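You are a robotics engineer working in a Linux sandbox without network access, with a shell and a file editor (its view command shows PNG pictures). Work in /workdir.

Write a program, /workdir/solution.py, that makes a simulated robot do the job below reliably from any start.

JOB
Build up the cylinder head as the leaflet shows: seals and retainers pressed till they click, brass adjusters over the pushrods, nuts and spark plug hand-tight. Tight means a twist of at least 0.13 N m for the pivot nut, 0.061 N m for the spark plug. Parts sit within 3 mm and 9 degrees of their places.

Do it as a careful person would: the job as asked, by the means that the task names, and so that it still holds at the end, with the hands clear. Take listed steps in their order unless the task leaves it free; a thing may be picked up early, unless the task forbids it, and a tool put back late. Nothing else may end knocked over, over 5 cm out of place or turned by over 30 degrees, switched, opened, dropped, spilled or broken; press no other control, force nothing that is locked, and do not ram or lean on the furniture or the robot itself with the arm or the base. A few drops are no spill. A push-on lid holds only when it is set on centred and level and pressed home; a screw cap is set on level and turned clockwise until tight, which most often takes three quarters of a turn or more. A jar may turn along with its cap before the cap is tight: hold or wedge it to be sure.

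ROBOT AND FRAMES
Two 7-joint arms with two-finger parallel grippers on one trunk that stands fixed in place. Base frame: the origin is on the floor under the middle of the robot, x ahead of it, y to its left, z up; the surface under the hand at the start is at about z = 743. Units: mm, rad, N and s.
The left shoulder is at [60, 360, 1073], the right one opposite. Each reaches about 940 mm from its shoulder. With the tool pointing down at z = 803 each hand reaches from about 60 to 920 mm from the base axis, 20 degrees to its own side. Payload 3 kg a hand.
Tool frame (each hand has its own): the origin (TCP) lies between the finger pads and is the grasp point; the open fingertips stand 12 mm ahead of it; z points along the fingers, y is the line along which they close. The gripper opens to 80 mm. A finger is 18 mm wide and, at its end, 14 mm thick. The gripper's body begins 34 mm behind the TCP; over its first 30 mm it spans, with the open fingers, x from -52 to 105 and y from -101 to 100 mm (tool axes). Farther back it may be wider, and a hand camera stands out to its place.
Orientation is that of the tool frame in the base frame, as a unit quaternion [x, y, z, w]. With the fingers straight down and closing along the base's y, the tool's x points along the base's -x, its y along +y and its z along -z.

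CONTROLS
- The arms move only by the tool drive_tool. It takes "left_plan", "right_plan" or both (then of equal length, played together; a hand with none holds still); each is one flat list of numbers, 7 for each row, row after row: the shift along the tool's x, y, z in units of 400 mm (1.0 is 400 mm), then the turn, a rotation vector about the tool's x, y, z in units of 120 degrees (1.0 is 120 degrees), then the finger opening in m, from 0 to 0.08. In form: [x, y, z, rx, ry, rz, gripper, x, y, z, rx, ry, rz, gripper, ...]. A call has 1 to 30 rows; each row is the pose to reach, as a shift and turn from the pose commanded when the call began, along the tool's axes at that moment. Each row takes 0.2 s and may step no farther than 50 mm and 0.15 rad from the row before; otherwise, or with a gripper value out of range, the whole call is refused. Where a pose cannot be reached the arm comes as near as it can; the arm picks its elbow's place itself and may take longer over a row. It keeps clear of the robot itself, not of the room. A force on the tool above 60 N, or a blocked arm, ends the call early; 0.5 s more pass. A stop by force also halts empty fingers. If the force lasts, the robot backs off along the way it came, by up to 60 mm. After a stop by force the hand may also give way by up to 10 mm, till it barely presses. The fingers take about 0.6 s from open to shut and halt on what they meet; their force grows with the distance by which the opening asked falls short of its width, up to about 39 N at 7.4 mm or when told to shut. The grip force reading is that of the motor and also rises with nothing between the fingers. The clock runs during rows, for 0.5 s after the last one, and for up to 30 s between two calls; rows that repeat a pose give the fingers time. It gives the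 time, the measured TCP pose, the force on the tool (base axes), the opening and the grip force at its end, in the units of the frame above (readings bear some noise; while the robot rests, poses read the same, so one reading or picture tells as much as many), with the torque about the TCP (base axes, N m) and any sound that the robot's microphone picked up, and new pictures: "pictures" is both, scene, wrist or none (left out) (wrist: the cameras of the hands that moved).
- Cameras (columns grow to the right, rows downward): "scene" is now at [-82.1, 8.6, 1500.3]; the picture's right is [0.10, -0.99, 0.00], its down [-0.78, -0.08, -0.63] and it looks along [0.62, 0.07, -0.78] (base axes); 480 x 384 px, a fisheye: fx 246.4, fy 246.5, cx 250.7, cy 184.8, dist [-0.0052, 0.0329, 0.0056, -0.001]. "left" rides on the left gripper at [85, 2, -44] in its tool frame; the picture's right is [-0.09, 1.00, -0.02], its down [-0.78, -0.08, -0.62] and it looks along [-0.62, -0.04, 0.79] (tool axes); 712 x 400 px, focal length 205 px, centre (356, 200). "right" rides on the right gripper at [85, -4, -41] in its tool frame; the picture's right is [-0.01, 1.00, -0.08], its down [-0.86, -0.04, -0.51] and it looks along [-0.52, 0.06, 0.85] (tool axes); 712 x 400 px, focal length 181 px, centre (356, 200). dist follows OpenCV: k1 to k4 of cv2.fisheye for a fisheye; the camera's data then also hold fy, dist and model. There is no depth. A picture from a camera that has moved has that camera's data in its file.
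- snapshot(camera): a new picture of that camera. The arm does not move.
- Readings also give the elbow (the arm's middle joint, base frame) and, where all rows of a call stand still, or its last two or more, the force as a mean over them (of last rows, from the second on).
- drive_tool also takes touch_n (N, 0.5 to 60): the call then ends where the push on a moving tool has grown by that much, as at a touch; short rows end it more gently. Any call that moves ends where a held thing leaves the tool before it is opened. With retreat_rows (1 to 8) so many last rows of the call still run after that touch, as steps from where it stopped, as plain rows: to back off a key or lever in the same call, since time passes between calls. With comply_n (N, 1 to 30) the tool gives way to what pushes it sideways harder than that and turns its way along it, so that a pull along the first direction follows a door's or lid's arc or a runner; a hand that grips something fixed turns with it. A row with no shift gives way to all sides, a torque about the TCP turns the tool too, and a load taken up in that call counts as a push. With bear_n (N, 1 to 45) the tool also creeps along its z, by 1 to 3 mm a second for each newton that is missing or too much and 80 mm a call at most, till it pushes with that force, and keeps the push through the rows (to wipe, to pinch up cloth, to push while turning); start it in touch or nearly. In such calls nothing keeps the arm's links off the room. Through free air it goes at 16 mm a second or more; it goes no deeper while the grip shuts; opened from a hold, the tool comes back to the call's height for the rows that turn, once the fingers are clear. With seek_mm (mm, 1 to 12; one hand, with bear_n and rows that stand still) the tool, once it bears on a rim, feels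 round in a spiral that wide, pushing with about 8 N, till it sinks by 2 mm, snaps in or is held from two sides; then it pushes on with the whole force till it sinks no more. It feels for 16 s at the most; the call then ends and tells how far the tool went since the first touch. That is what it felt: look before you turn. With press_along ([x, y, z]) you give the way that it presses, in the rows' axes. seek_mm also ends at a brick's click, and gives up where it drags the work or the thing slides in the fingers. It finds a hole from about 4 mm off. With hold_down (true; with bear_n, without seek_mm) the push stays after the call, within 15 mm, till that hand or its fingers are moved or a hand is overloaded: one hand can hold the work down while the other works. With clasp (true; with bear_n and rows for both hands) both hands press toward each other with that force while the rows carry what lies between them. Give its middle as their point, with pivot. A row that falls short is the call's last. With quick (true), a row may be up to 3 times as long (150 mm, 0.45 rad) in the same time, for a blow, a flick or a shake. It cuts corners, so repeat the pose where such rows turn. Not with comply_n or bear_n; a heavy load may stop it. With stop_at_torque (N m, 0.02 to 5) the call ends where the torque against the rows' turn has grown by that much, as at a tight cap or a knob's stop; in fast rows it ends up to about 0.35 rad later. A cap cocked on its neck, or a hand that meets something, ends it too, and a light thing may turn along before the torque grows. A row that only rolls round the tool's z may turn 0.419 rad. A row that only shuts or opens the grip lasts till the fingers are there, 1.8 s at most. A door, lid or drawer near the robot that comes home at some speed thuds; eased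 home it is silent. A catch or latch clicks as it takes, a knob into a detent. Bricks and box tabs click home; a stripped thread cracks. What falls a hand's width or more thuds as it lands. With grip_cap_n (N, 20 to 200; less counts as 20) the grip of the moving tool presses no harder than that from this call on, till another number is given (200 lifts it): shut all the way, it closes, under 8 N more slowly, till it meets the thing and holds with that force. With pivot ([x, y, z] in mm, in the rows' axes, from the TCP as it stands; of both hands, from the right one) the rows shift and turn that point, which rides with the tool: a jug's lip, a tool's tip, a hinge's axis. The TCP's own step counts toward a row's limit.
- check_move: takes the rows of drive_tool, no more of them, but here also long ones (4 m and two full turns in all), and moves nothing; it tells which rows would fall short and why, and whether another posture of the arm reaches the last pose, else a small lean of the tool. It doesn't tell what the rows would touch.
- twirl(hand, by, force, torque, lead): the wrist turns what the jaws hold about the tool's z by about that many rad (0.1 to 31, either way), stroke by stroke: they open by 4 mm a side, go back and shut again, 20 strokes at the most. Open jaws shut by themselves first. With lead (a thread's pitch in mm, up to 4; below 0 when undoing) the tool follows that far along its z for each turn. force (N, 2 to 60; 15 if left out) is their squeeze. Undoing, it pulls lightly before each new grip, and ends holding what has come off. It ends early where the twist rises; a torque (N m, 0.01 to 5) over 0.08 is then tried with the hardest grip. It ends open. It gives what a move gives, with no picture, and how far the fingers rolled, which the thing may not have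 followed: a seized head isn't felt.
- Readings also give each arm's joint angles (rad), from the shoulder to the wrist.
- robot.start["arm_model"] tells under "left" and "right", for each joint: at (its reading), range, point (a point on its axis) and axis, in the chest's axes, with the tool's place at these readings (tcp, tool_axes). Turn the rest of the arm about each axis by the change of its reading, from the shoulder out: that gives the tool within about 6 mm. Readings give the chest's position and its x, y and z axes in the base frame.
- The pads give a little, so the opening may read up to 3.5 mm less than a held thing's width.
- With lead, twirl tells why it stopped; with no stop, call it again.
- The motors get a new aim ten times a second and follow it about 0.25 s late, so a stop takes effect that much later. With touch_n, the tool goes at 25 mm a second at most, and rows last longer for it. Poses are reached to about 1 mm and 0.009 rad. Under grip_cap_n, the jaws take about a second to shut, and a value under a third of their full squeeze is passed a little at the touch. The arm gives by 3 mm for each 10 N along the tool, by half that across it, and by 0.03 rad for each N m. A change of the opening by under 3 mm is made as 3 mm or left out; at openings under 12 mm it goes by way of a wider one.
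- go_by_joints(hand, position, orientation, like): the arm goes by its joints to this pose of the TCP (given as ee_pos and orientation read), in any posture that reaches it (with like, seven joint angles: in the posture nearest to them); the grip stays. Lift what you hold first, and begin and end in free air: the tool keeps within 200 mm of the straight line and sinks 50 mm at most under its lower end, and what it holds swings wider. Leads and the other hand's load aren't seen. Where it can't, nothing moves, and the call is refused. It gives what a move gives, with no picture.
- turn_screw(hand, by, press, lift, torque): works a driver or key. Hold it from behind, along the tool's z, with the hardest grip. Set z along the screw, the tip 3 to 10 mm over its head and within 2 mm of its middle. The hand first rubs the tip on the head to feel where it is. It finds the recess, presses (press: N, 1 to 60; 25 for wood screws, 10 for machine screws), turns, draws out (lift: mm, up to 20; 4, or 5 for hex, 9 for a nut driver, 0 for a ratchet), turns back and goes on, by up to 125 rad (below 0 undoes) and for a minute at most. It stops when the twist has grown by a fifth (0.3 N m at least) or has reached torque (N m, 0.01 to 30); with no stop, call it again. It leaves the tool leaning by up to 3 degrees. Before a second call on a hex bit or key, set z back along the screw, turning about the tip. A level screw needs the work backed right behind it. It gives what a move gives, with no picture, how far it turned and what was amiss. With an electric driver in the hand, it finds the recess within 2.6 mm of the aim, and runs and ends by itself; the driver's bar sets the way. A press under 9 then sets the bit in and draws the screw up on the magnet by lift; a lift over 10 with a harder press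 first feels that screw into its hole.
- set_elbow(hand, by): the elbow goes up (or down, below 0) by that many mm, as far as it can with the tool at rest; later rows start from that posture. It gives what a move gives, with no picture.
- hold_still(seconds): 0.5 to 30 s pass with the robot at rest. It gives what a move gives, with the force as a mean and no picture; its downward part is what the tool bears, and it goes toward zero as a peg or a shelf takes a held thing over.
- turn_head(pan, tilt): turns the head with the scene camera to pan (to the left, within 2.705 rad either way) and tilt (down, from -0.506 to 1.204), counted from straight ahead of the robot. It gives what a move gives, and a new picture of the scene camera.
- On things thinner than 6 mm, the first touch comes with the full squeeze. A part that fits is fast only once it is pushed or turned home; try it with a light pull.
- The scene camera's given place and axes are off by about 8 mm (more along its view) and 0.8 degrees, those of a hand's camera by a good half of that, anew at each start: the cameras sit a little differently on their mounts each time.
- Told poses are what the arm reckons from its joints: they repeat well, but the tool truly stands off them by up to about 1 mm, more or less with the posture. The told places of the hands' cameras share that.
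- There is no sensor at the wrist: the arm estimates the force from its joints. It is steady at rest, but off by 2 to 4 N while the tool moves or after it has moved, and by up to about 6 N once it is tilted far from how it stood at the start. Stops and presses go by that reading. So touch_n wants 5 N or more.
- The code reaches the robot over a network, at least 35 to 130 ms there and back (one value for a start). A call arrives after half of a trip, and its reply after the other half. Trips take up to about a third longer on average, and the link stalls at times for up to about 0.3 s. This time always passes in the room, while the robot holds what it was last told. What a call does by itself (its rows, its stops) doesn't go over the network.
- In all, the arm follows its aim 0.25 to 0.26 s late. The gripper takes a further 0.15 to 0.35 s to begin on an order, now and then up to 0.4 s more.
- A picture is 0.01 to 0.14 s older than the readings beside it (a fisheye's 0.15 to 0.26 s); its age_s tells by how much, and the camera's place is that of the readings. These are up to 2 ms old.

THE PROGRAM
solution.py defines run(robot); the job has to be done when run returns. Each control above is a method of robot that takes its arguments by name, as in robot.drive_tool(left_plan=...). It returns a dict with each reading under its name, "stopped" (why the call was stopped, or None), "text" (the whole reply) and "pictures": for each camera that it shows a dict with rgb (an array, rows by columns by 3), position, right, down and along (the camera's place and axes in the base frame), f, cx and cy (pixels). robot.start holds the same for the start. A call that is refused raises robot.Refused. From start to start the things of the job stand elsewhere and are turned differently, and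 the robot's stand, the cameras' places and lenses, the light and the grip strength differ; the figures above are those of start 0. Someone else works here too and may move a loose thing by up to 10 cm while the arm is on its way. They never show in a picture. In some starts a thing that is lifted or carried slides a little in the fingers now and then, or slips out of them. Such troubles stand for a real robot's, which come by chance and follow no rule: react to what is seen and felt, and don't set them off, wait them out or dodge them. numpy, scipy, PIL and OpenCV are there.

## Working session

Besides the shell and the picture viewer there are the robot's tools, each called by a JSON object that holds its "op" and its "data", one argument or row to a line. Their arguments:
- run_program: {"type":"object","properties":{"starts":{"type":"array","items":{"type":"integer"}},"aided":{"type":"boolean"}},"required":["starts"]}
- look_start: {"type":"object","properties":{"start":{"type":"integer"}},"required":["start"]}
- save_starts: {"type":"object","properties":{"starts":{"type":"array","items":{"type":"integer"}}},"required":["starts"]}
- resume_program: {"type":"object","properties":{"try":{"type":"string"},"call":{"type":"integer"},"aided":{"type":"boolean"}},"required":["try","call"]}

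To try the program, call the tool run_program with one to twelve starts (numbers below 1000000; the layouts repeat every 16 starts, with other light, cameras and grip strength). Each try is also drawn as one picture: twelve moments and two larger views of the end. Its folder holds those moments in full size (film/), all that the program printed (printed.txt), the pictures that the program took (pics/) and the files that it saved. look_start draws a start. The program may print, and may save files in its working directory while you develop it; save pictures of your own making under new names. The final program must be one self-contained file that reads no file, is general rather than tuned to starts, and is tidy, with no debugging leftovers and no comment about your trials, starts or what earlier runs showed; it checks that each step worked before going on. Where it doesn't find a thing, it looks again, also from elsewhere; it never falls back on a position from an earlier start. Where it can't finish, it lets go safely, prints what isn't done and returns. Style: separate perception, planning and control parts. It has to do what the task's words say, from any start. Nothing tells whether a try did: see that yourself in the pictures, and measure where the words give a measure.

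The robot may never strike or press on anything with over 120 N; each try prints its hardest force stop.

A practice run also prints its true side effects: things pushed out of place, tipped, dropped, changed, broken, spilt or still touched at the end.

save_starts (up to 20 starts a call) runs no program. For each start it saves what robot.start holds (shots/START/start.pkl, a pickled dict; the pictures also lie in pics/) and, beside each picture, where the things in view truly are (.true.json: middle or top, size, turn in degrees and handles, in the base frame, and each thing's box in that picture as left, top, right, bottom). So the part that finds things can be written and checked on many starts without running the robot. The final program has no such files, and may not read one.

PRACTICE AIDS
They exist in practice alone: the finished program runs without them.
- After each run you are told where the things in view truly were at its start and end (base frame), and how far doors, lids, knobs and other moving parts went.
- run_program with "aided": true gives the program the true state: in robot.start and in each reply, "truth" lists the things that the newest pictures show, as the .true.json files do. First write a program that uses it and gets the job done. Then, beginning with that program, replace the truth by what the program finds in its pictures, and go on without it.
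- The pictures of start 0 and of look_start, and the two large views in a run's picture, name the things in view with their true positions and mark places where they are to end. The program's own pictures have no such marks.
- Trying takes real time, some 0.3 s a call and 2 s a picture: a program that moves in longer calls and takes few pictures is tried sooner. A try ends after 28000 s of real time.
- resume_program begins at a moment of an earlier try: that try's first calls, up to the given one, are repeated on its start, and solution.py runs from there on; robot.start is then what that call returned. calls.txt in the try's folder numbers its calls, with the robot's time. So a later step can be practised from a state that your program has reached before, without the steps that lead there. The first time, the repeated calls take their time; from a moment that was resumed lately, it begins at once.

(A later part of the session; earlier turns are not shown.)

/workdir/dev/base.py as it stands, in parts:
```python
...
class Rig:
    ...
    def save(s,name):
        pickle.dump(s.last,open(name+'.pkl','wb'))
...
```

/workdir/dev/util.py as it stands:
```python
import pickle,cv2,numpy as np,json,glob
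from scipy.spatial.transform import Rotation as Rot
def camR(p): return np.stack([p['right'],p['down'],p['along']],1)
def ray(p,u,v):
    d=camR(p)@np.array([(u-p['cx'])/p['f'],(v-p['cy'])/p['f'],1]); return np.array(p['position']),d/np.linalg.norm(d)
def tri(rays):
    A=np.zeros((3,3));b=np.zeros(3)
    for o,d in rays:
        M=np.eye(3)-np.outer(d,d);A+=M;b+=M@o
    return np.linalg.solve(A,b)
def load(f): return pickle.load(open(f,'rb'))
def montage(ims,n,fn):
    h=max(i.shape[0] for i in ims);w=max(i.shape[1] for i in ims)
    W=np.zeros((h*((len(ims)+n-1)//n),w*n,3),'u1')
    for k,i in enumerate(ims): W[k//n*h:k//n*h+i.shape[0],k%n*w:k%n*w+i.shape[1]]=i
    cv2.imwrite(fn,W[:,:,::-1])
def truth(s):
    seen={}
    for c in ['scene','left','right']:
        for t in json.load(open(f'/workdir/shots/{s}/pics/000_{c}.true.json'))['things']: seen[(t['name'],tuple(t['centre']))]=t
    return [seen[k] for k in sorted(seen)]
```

```bash
cd /workdir; d=$(ls -d runs/*_start1 | tail -1); echo $d; cut -c1-110 $d/printed.txt; cd dev; python3 -c "
from util import *
fs=sorted(glob.glob('../$d/*.pkl'))
ims=[list(load(f)['pictures'].values())[0]['rgb'][::-1,::-1] for f in fs]
montage([i[100:,156:556] for i in ims[:16]],4,'../v/a.png')
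montage([i[100:,156:556] for i in ims[16:]],4,'../v/b.png')
"
```

```text
runs/003_start1
head want [464.  22. 990.] t 4.5 [463.0, 22.3, 990.0] F [0.3, -1.5, -0.4] T [0.18, 0.04, -0.02] op 79.9 0.0 {}
head want [524. -38. 960.] t 6.1 [525.1, -38.6, 960.8] F [-1.0, 0.0, -1.4] T [0.08, -0.1, 0.07] op 79.9 0.0 {}
head want [524.  82. 960.] t 7.7 [523.8, 82.6, 960.1] F [-0.7, -1.2, -0.4] T [0.11, -0.08, 0.03] op 79.9 0.0 {
head want [514.  22. 925.] t 9.1 [513.5, 21.5, 924.7] F [0.3, 0.3, -0.8] T [0.0, 0.02, -0.08] op 79.9 0.0 {}
head want [494.  22. 925.] t 11.4 [494.7, 21.9, 924.5] F [-1.3, -0.5, -1.3] T [0.04, -0.18, 0.05] op 79.9 0.0 
head want [494.  42. 925.] t 13.8 [493.4, 42.1, 925.2] F [-0.2, -2.7, -0.2] T [0.3, -0.1, -0.05] op 79.9 0.1 {
head want [494.  22. 925.] t 16.2 [494.3, 21.3, 925.2] F [-0.6, -0.3, -0.9] T [0.04, -0.02, -0.02] op 79.9 0.1
head want [474.  22. 925.] t 18.3 [474.3, 22.7, 924.9] F [-0.5, 0.3, -1.1] T [0.08, -0.07, -0.01] op 79.9 0.1 
head want [494.  -8. 990.] t 21.7 [494.1, -8.7, 989.6] F [-1.1, 1.6, 0.3] T [-0.15, -0.19, -0.02] op 79.9 0.0 
head want [494.  22. 925.] t 26.3 [493.3, 22.1, 925.3] F [0.0, -1.2, -0.2] T [0.02, -0.04, 0.05] op 79.9 0.1 {
head want [454.  22. 915.] t 28.4 [454.1, 22.7, 914.8] F [0.1, -1.6, 0.5] T [0.19, 0.03, -0.02] op 79.9 0.0 {}
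head want [514. -78. 915.] t 30.0 [514.2, -78.7, 915.4] F [-0.1, -0.4, -1.6] T [0.02, -0.06, 0.07] op 79.9 0.1
headside want [430  22 925] t 32.0 [429.4, 22.1, 924.4] F [-1.1, 0.5, -0.3] T [-0.05, -0.16, -0.03] op 79.9 0.
headside want [430  22 880] t 34.1 [429.7, 22.1, 880.2] F [-0.6, -0.8, 1.2] T [0.13, 0.1, -0.1] op 79.9 0.1 {}
headside want [497 -70 900] t 39.2 [497.4, -70.8, 899.3] F [-0.2, -0.7, -1.2] T [0.05, -0.11, 0.0] op 79.9 0.1
rack want [ 540 -230  870] t 44.1 [540.5, -229.7, 869.2] F [-2.4, -0.4, -1.2] T [0.04, -0.29, -0.01] op 79.9 0
seal want [ 495 -250  800] t 45.4 [495.0, -250.1, 801.0] F [-0.1, -0.1, 0.1] T [0.06, -0.07, -0.02] op 79.9 0.
seal want [ 471 -244  780] t 46.6 [470.9, -244.1, 779.4] F [1.0, -0.3, 0.7] T [0.13, 0.13, 0.07] op 40.0 0.1 {
plug want [ 660 -370  830] t 50.1 [658.5, -369.5, 829.0] F [-1.1, -0.3, -1.4] T [0.1, -0.09, 0.0] op 79.9 0.1 
plug want [ 623 -345  810] t 53.7 [623.0, -345.5, 810.9] F [-1.2, -1.5, -0.5] T [0.19, -0.13, 0.0] op 79.9 0.0
plug want [ 623 -315  775] t 55.1 [623.8, -318.3, 779.4] F [-1.9, -12.3, 14.4] T [0.19, 0.59, 0.54] op 79.9 0.
plug want [ 623 -360  775] t 56.4 [621.5, -356.1, 769.8] F [-1.4, 0.2, -0.3] T [0.07, -0.2, -0.07] op 79.9 0.0
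rocker want [ 320 -120  790] t 60.9 [319.6, -119.0, 790.3] F [-1.8, -1.1, 1.8] T [0.07, -0.18, 0.14] op 79.9 0
rocker want [ 360 -160  800] t 64.5 [360.2, -160.0, 799.8] F [-1.6, -0.4, -0.9] T [0.15, -0.13, -0.06] op 79.9
rocker want [ 320 -150  770] t 65.8 [319.6, -150.8, 769.8] F [1.9, -0.1, 1.7] T [0.01, 0.21, 0.09] op 79.9 0.1
rocker want [ 320 -150  790] t 67.6 [320.3, -148.9, 790.4] F [-0.8, 0.5, 0.3] T [0.05, 0.02, -0.09] op 79.9 0.
nut want [ 469 -150  815] t 71.4 [468.9, -150.4, 815.0] F [-1.7, -1.2, 1.5] T [0.03, -0.25, 0.01] op 79.9 0.1 
fing want [ 400 -300  850] t 73.8 [400.5, -300.2, 849.4] F [-1.1, 1.4, 0.3] T [-0.12, -0.11, -0.09] op 79.9 0.
fing want [ 400 -300  850] t 75.0 [400.5, -299.7, 850.0] F [-1.1, 0.5, -0.8] T [-0.1, -0.1, -0.09] op 40.0 0.1
fing want [ 400 -300  850] t 76.2 [399.7, -300.5, 850.0] F [-1.2, 0.4, -1.3] T [-0.04, -0.08, -0.03] op 15.1 0
fing want [ 400 -300  850] t 77.3 [399.7, -300.4, 850.0] F [-1.1, 0.4, -1.3] T [-0.04, -0.07, -0.04] op 0.0 24
other want [ 400   40 1130] t 83.6 [400.1, 40.0, 1130.2] F [-0.6, -2.2, -0.3] T [0.09, -0.17, -0.02] op 79.9 0
other want [ 400   20 1130] t 88.1 [399.6, 20.2, 1129.7] F [0.3, -1.1, -0.4] T [0.16, -0.12, -0.12] op 79.9 0.
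```

View /workdir/v/a.png

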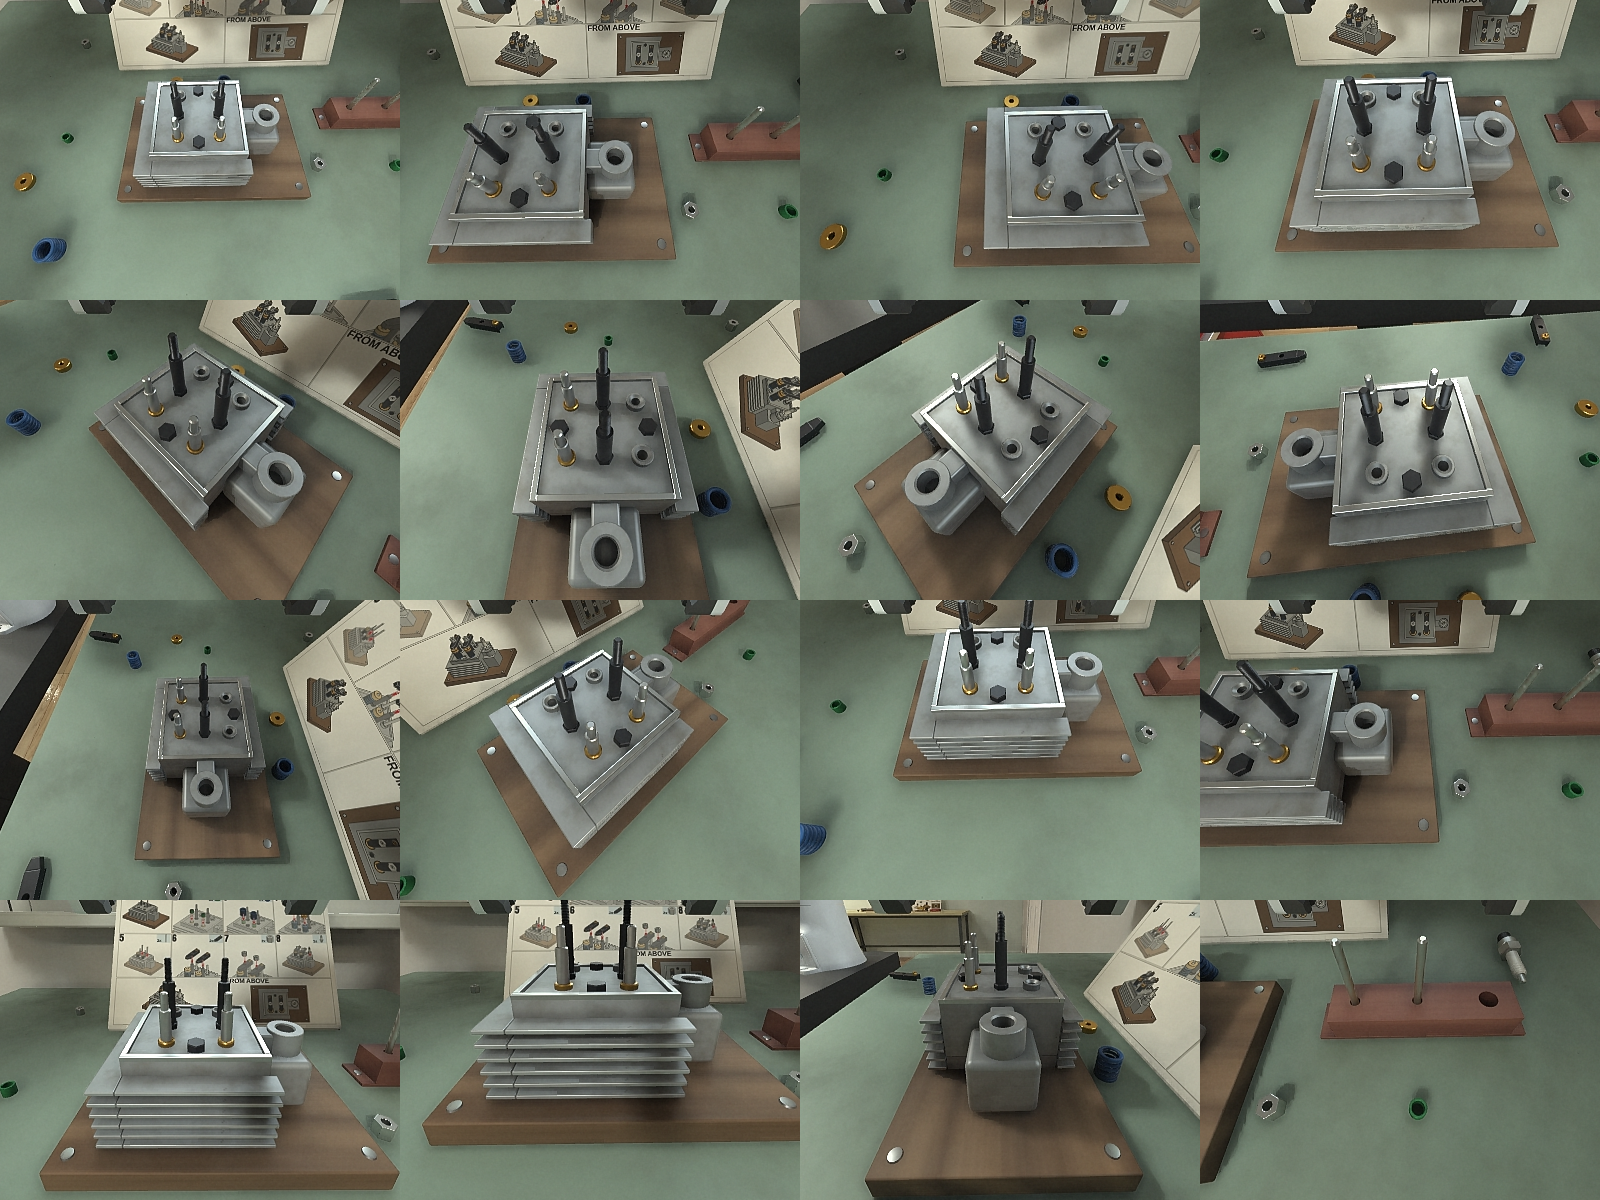

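View /workdir/v/b.png

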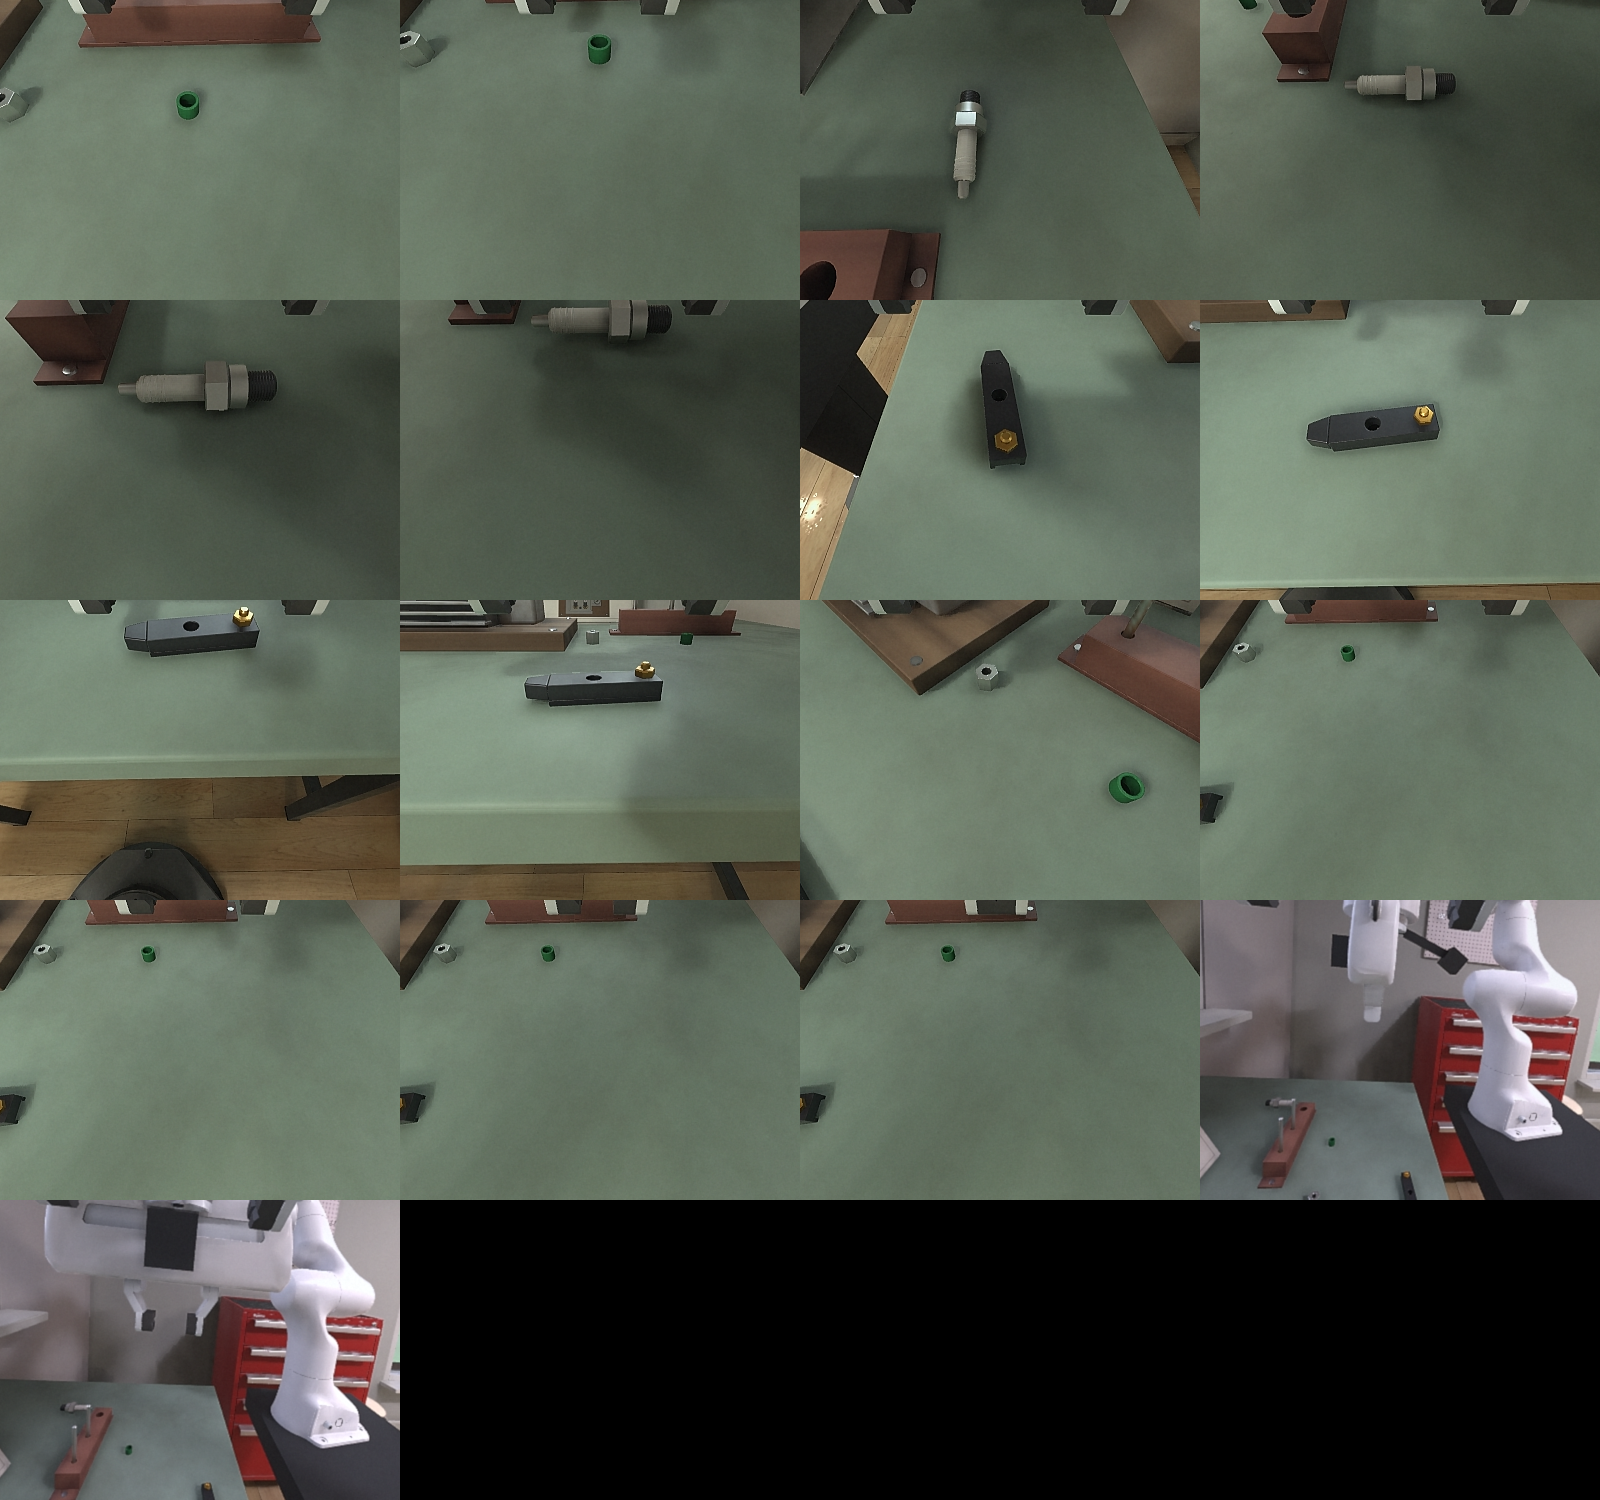

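```bash
cd /workdir/dev; python3 -c "
from util import *
fs=sorted(glob.glob('../runs/003_start1/*.pkl'))
ims=[list(load(f)['pictures'].values())[0]['rgb'][::-1,::-1] for f in fs]
up=lambda i,f:cv2.resize(i,None,fx=f,fy=f,interpolation=cv2.INTER_CUBIC)
montage([up(i[:170,200:512],2.3) for i in ims[27:31]]+ims[31:],2,'../v/c.png')
"
```

```text
(no output)
```

View /workdir/v/c.png

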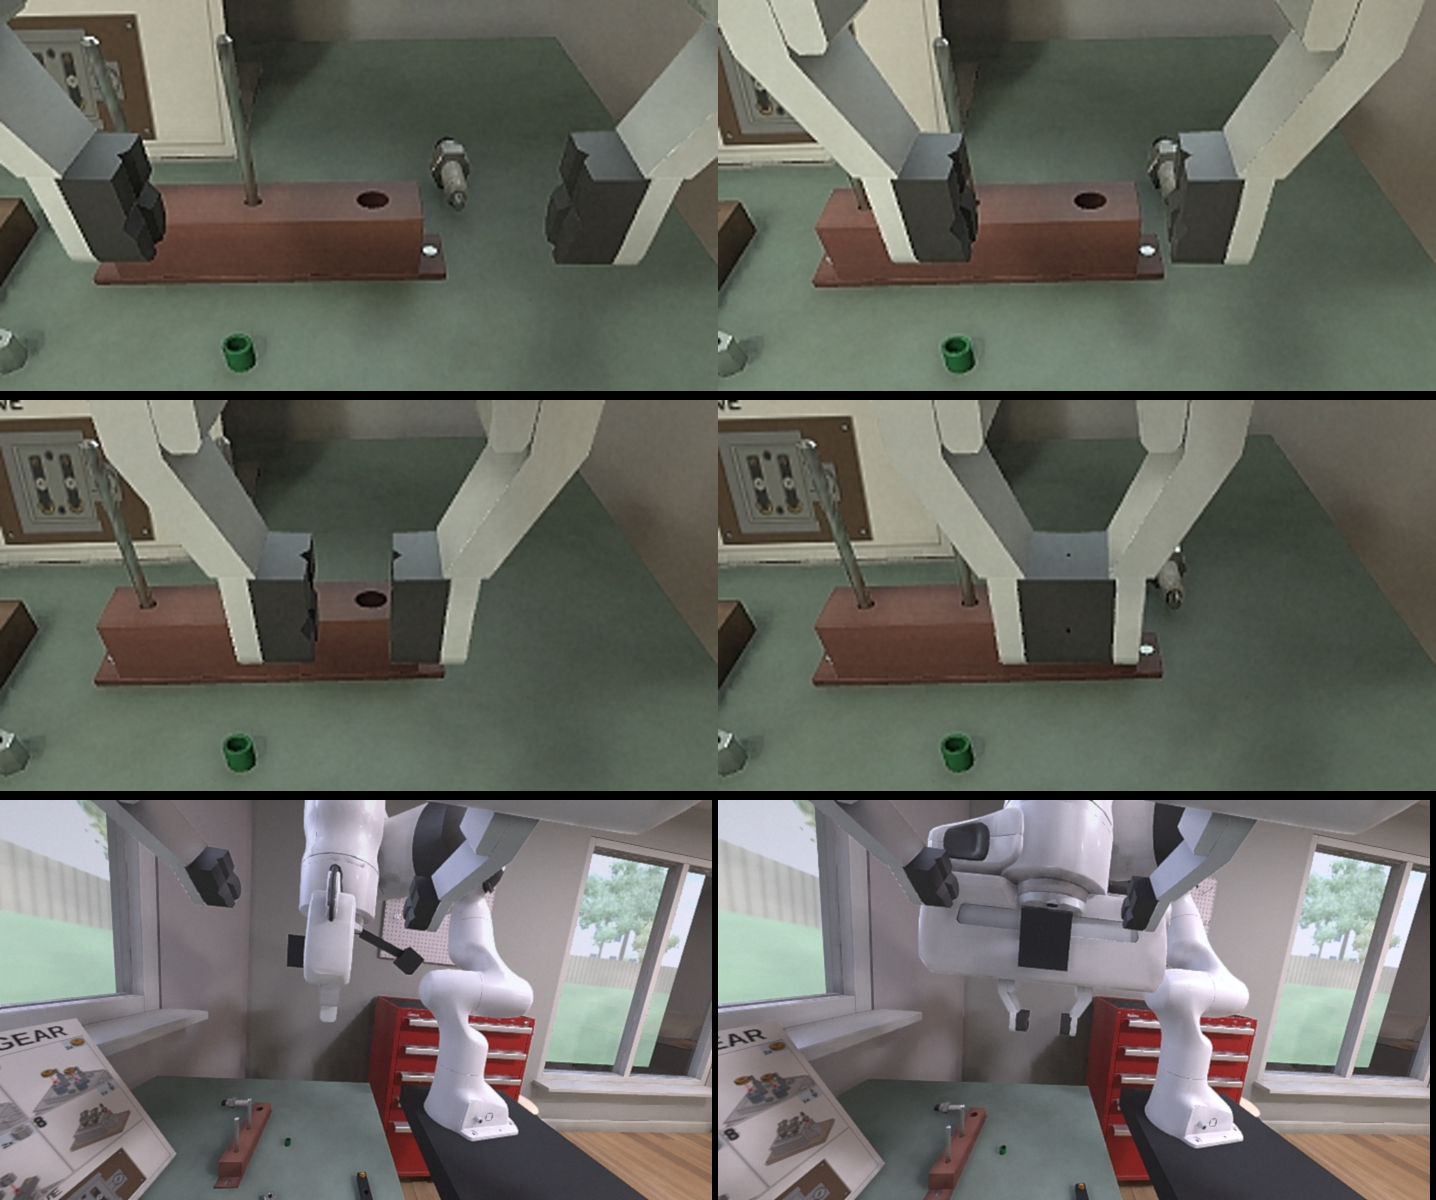

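```bash
cd /workdir/dev; cat > ba.py <<'E'
from util import *
from scipy.optimize import least_squares
import sys
def feats(p):
    g=cv2.cvtColor(p['rgb'],cv2.COLOR_RGB2GRAY)
    m=np.full(g.shape,255,'u1'); m[280:]=0
    kp,de=cv2.SIFT_create(3000,contrastThreshold=0.02,enable_precise_upscale=True).detectAndCompute(g,m)
    return np.array([k.pt for k in kp]),de,np.array([k.size for k in kp])
def dirs(p,uv,x):
    f=p['f']*(1+x[6]); n=(uv-[p['cx']-0.5+x[8],p['cy']-0.5+x[9]])/f
    n=n*(1+x[7]*(n**2).sum(1,keepdims=True))
    R=camR(p); d=np.c_[n,np.ones(len(n))]@(R@Rot.from_rotvec(x[3:6]).as_matrix()).T
    return p['position']+R@x[:3], d/np.linalg.norm(d,axis=1,keepdims=True)
def epi(a,b,ua,ub,x):
    oa,da=dirs(a,ua,x);ob,db=dirs(b,ub,x)
    t=ob-oa;t/=np.linalg.norm(t)
    e=np.einsum('ij,ij->i',np.cross(t,da),db)
    return e/np.sqrt((np.cross(t,da)**2).sum(1)+(np.cross(t,db)**2).sum(1))*a['f']
def calib(P,free=range(6),verbose=True):
    F=[feats(p) for p in P]; M=[]
    bf=cv2.BFMatcher()
    for i in range(len(P)):
        for j in range(i):
            if np.linalg.norm(P[i]['position']-P[j]['position'])<15: continue
            m=[a for a,b in bf.knnMatch(F[i][1],F[j][1],k=2) if a.distance<0.7*b.distance and F[i][2][a.queryIdx]<7]
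            if len(m)<8: continue
            ua=F[i][0][[a.queryIdx for a in m]];ub=F[j][0][[a.trainIdx for a in m]]
            ok=abs(epi(P[i],P[j],ua,ub,np.zeros(10)))<10
            M.append((i,j,ua[ok],ub[ok]))
    out=[]
    for free in (list(range(6)),list(range(8)),list(range(10))):
        def res(y):
            x=np.zeros(10);x[free]=y
            return np.concatenate([epi(P[i],P[j],a,b,x) for i,j,a,b in M])
        y=np.zeros(len(free))
        for sc in(2,0.3): y=least_squares(res,y,loss='cauchy',f_scale=sc,x_scale='jac').x
        r=res(y);print(len(r),np.round(y,4),'med',np.median(abs(r)))
        out.append(y)
    return out[0]
if __name__=='__main__':
    np.set_printoptions(suppress=True,linewidth=150)
    fs=sorted(glob.glob('../runs/003_start1/*.pkl'))
    P=[list(load(f)['pictures'].values())[0] for f in fs]
    x=calib(P[:15]); np.save('x1.npy',x)
    calib(P[:28])
    for f in fs[:28:4]:
        r=load(f);p=r['pictures']['right'];R=Rot.from_quat(r['right_orientation']).as_matrix()
        print(np.round(R.T@(p['position']-r['right_ee_pos']),2),np.round(Rot.from_matrix(R.T@camR(p)).as_rotvec(),4))
E
python3 ba.py
```

```text
711 [ 0.7615 -2.7517  3.8745  0.0034  0.004   0.0006] med 0.12918809385961966
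711 [ 0.8275 -2.7823  3.561   0.0035  0.0037  0.0007  0.0011 -0.001 ] med 0.12954227323856196
711 [ 0.7728 -2.609   3.2746  0.0054  0.0037  0.0009  0.0007 -0.0016 -0.0387 -0.4528] med 0.12730360919799996
737 [ 0.7869 -2.7542  3.7794  0.0032  0.0038  0.0008] med 0.13399402702500704
737 [ 0.8468 -2.7836  3.5042  0.0033  0.0035  0.0009  0.0008 -0.0009] med 0.13976460987038566
737 [ 0.7656 -2.58    3.1959  0.0056  0.0036  0.001   0.0003 -0.0016 -0.0632 -0.5315] med 0.1298368096184652
[ 93.2  -5.4 -51.9] [-0.4869 -0.4613  1.4924]
[ 93.35  -5.14 -51.79] [-0.4884 -0.4606  1.4942]
[ 93.17  -5.09 -51.5 ] [-0.488  -0.4609  1.4919]
[ 93.19  -4.93 -51.35] [-0.4879 -0.4627  1.4938]
[ 93.18  -5.17 -51.49] [-0.4869 -0.4616  1.4927]
[ 93.32  -5.37 -51.68] [-0.4886 -0.4608  1.4946]
[ 93.08  -5.29 -51.85] [-0.4865 -0.4598  1.4927]
```

```bash
cd /workdir/dev; cat > v1.py <<'E'
from util import *
np.set_printoptions(suppress=True,linewidth=150,precision=2)
class V:
    def __init__(s,p,x):
        R=camR(p); s.o=p['position']+R@x[:3]; s.R=R@Rot.from_rotvec(x[3:6]).as_matrix(); s.f=p['f']; s.c=np.array([p['cx']-.5,p['cy']-.5]); s.rgb=p['rgb']
    def proj(s,X):
        q=(X-s.o)@s.R; return q[...,:2]/q[...,2:]*s.f+s.c
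    def ray(s,u,v,rot=True):
        if rot: u,v=711-u,399-v
        d=s.R@np.r_[(np.array([u,v])-s.c)/s.f,1]; return s.o,d/np.linalg.norm(d)
    def ortho(s,O,a,b,ra,rb,res,grid=10):
        A,B=np.meshgrid(np.arange(ra[0],ra[1],res),np.arange(rb[1],rb[0],-res))
        uv=s.proj(O+A[...,None]*a+B[...,None]*b).astype('f4')
        im=cv2.remap(s.rgb,uv[...,0],uv[...,1],cv2.INTER_CUBIC)
        o=im.copy()
        for t in range(int(np.ceil(ra[0]/grid))*grid,int(ra[1]),grid):
            x=int(round((t-ra[0])/res));cv2.line(o,(x,0),(x,im.shape[0]),(255,255,0));cv2.putText(im,str(t),(x+1,10),0,0.35,(255,0,0));cv2.putText(o,str(t),(x+1,10),0,0.35,(255,0,0))
        for t in range(int(np.ceil(rb[0]/grid))*grid,int(rb[1]),grid):
            y=int(round((rb[1]-t)/res));cv2.line(o,(0,y),(im.shape[1],y),(255,255,0));cv2.putText(im,str(t),(0,y-1),0,0.35,(255,0,0));cv2.putText(o,str(t),(0,y-1),0,0.35,(255,0,0))
        return cv2.addWeighted(im,.8,o,.2,0)
fs=sorted(glob.glob('/workdir/runs/003_start1/*.pkl'))
x1=np.load('/workdir/dev/x1.npy')
Vs=[V(list(load(f)['pictures'].values())[0],x1) for f in fs]
def M(k,u,v): return Vs[k].ray(u-k%4*400+156,v-(k%16)//4*300+100)
E
python3 -c "
from v1 import *
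a=tri([M(3,1394,173),M(5,559,426),M(7,1401,396)]);b=tri([M(3,1394,91),M(5,646,426),M(7,1412,481)])
print(a,b,tri([M(3,1494,128),M(5,605,549),M(7,1301,445)]),tri([M(3,1530,235),M(14,895,1155),M(12,369,1153)]))
O=(a+b)/2;u=(b-a);u[2]=0;u/=np.linalg.norm(u);z=np.array([0,0,1.]);v=np.cross(z,u);print(O,np.degrees(np.arctan2(u[1],u[0])))
O[2]-=4
montage([Vs[3].ortho(O,-v,u,(-70,110),(-75,75),0.25),Vs[5].ortho(O,-v,u,(-70,110),(-75,75),0.25),Vs[13].ortho(O-25*u,-v,z,(-45,45),(-10,65),0.125,5),Vs[14].ortho(O-23*v,u,z,(-45,45),(-10,65),0.125,5)],2,'../v/a.png')
"
```

```text
[462.3   24.25 825.04] [530.52  27.19 824.  ] [499.46 -52.11 821.3 ] [435.07 -97.03 752.52]
[496.41  25.72 824.52] 2.4629845917339055
```

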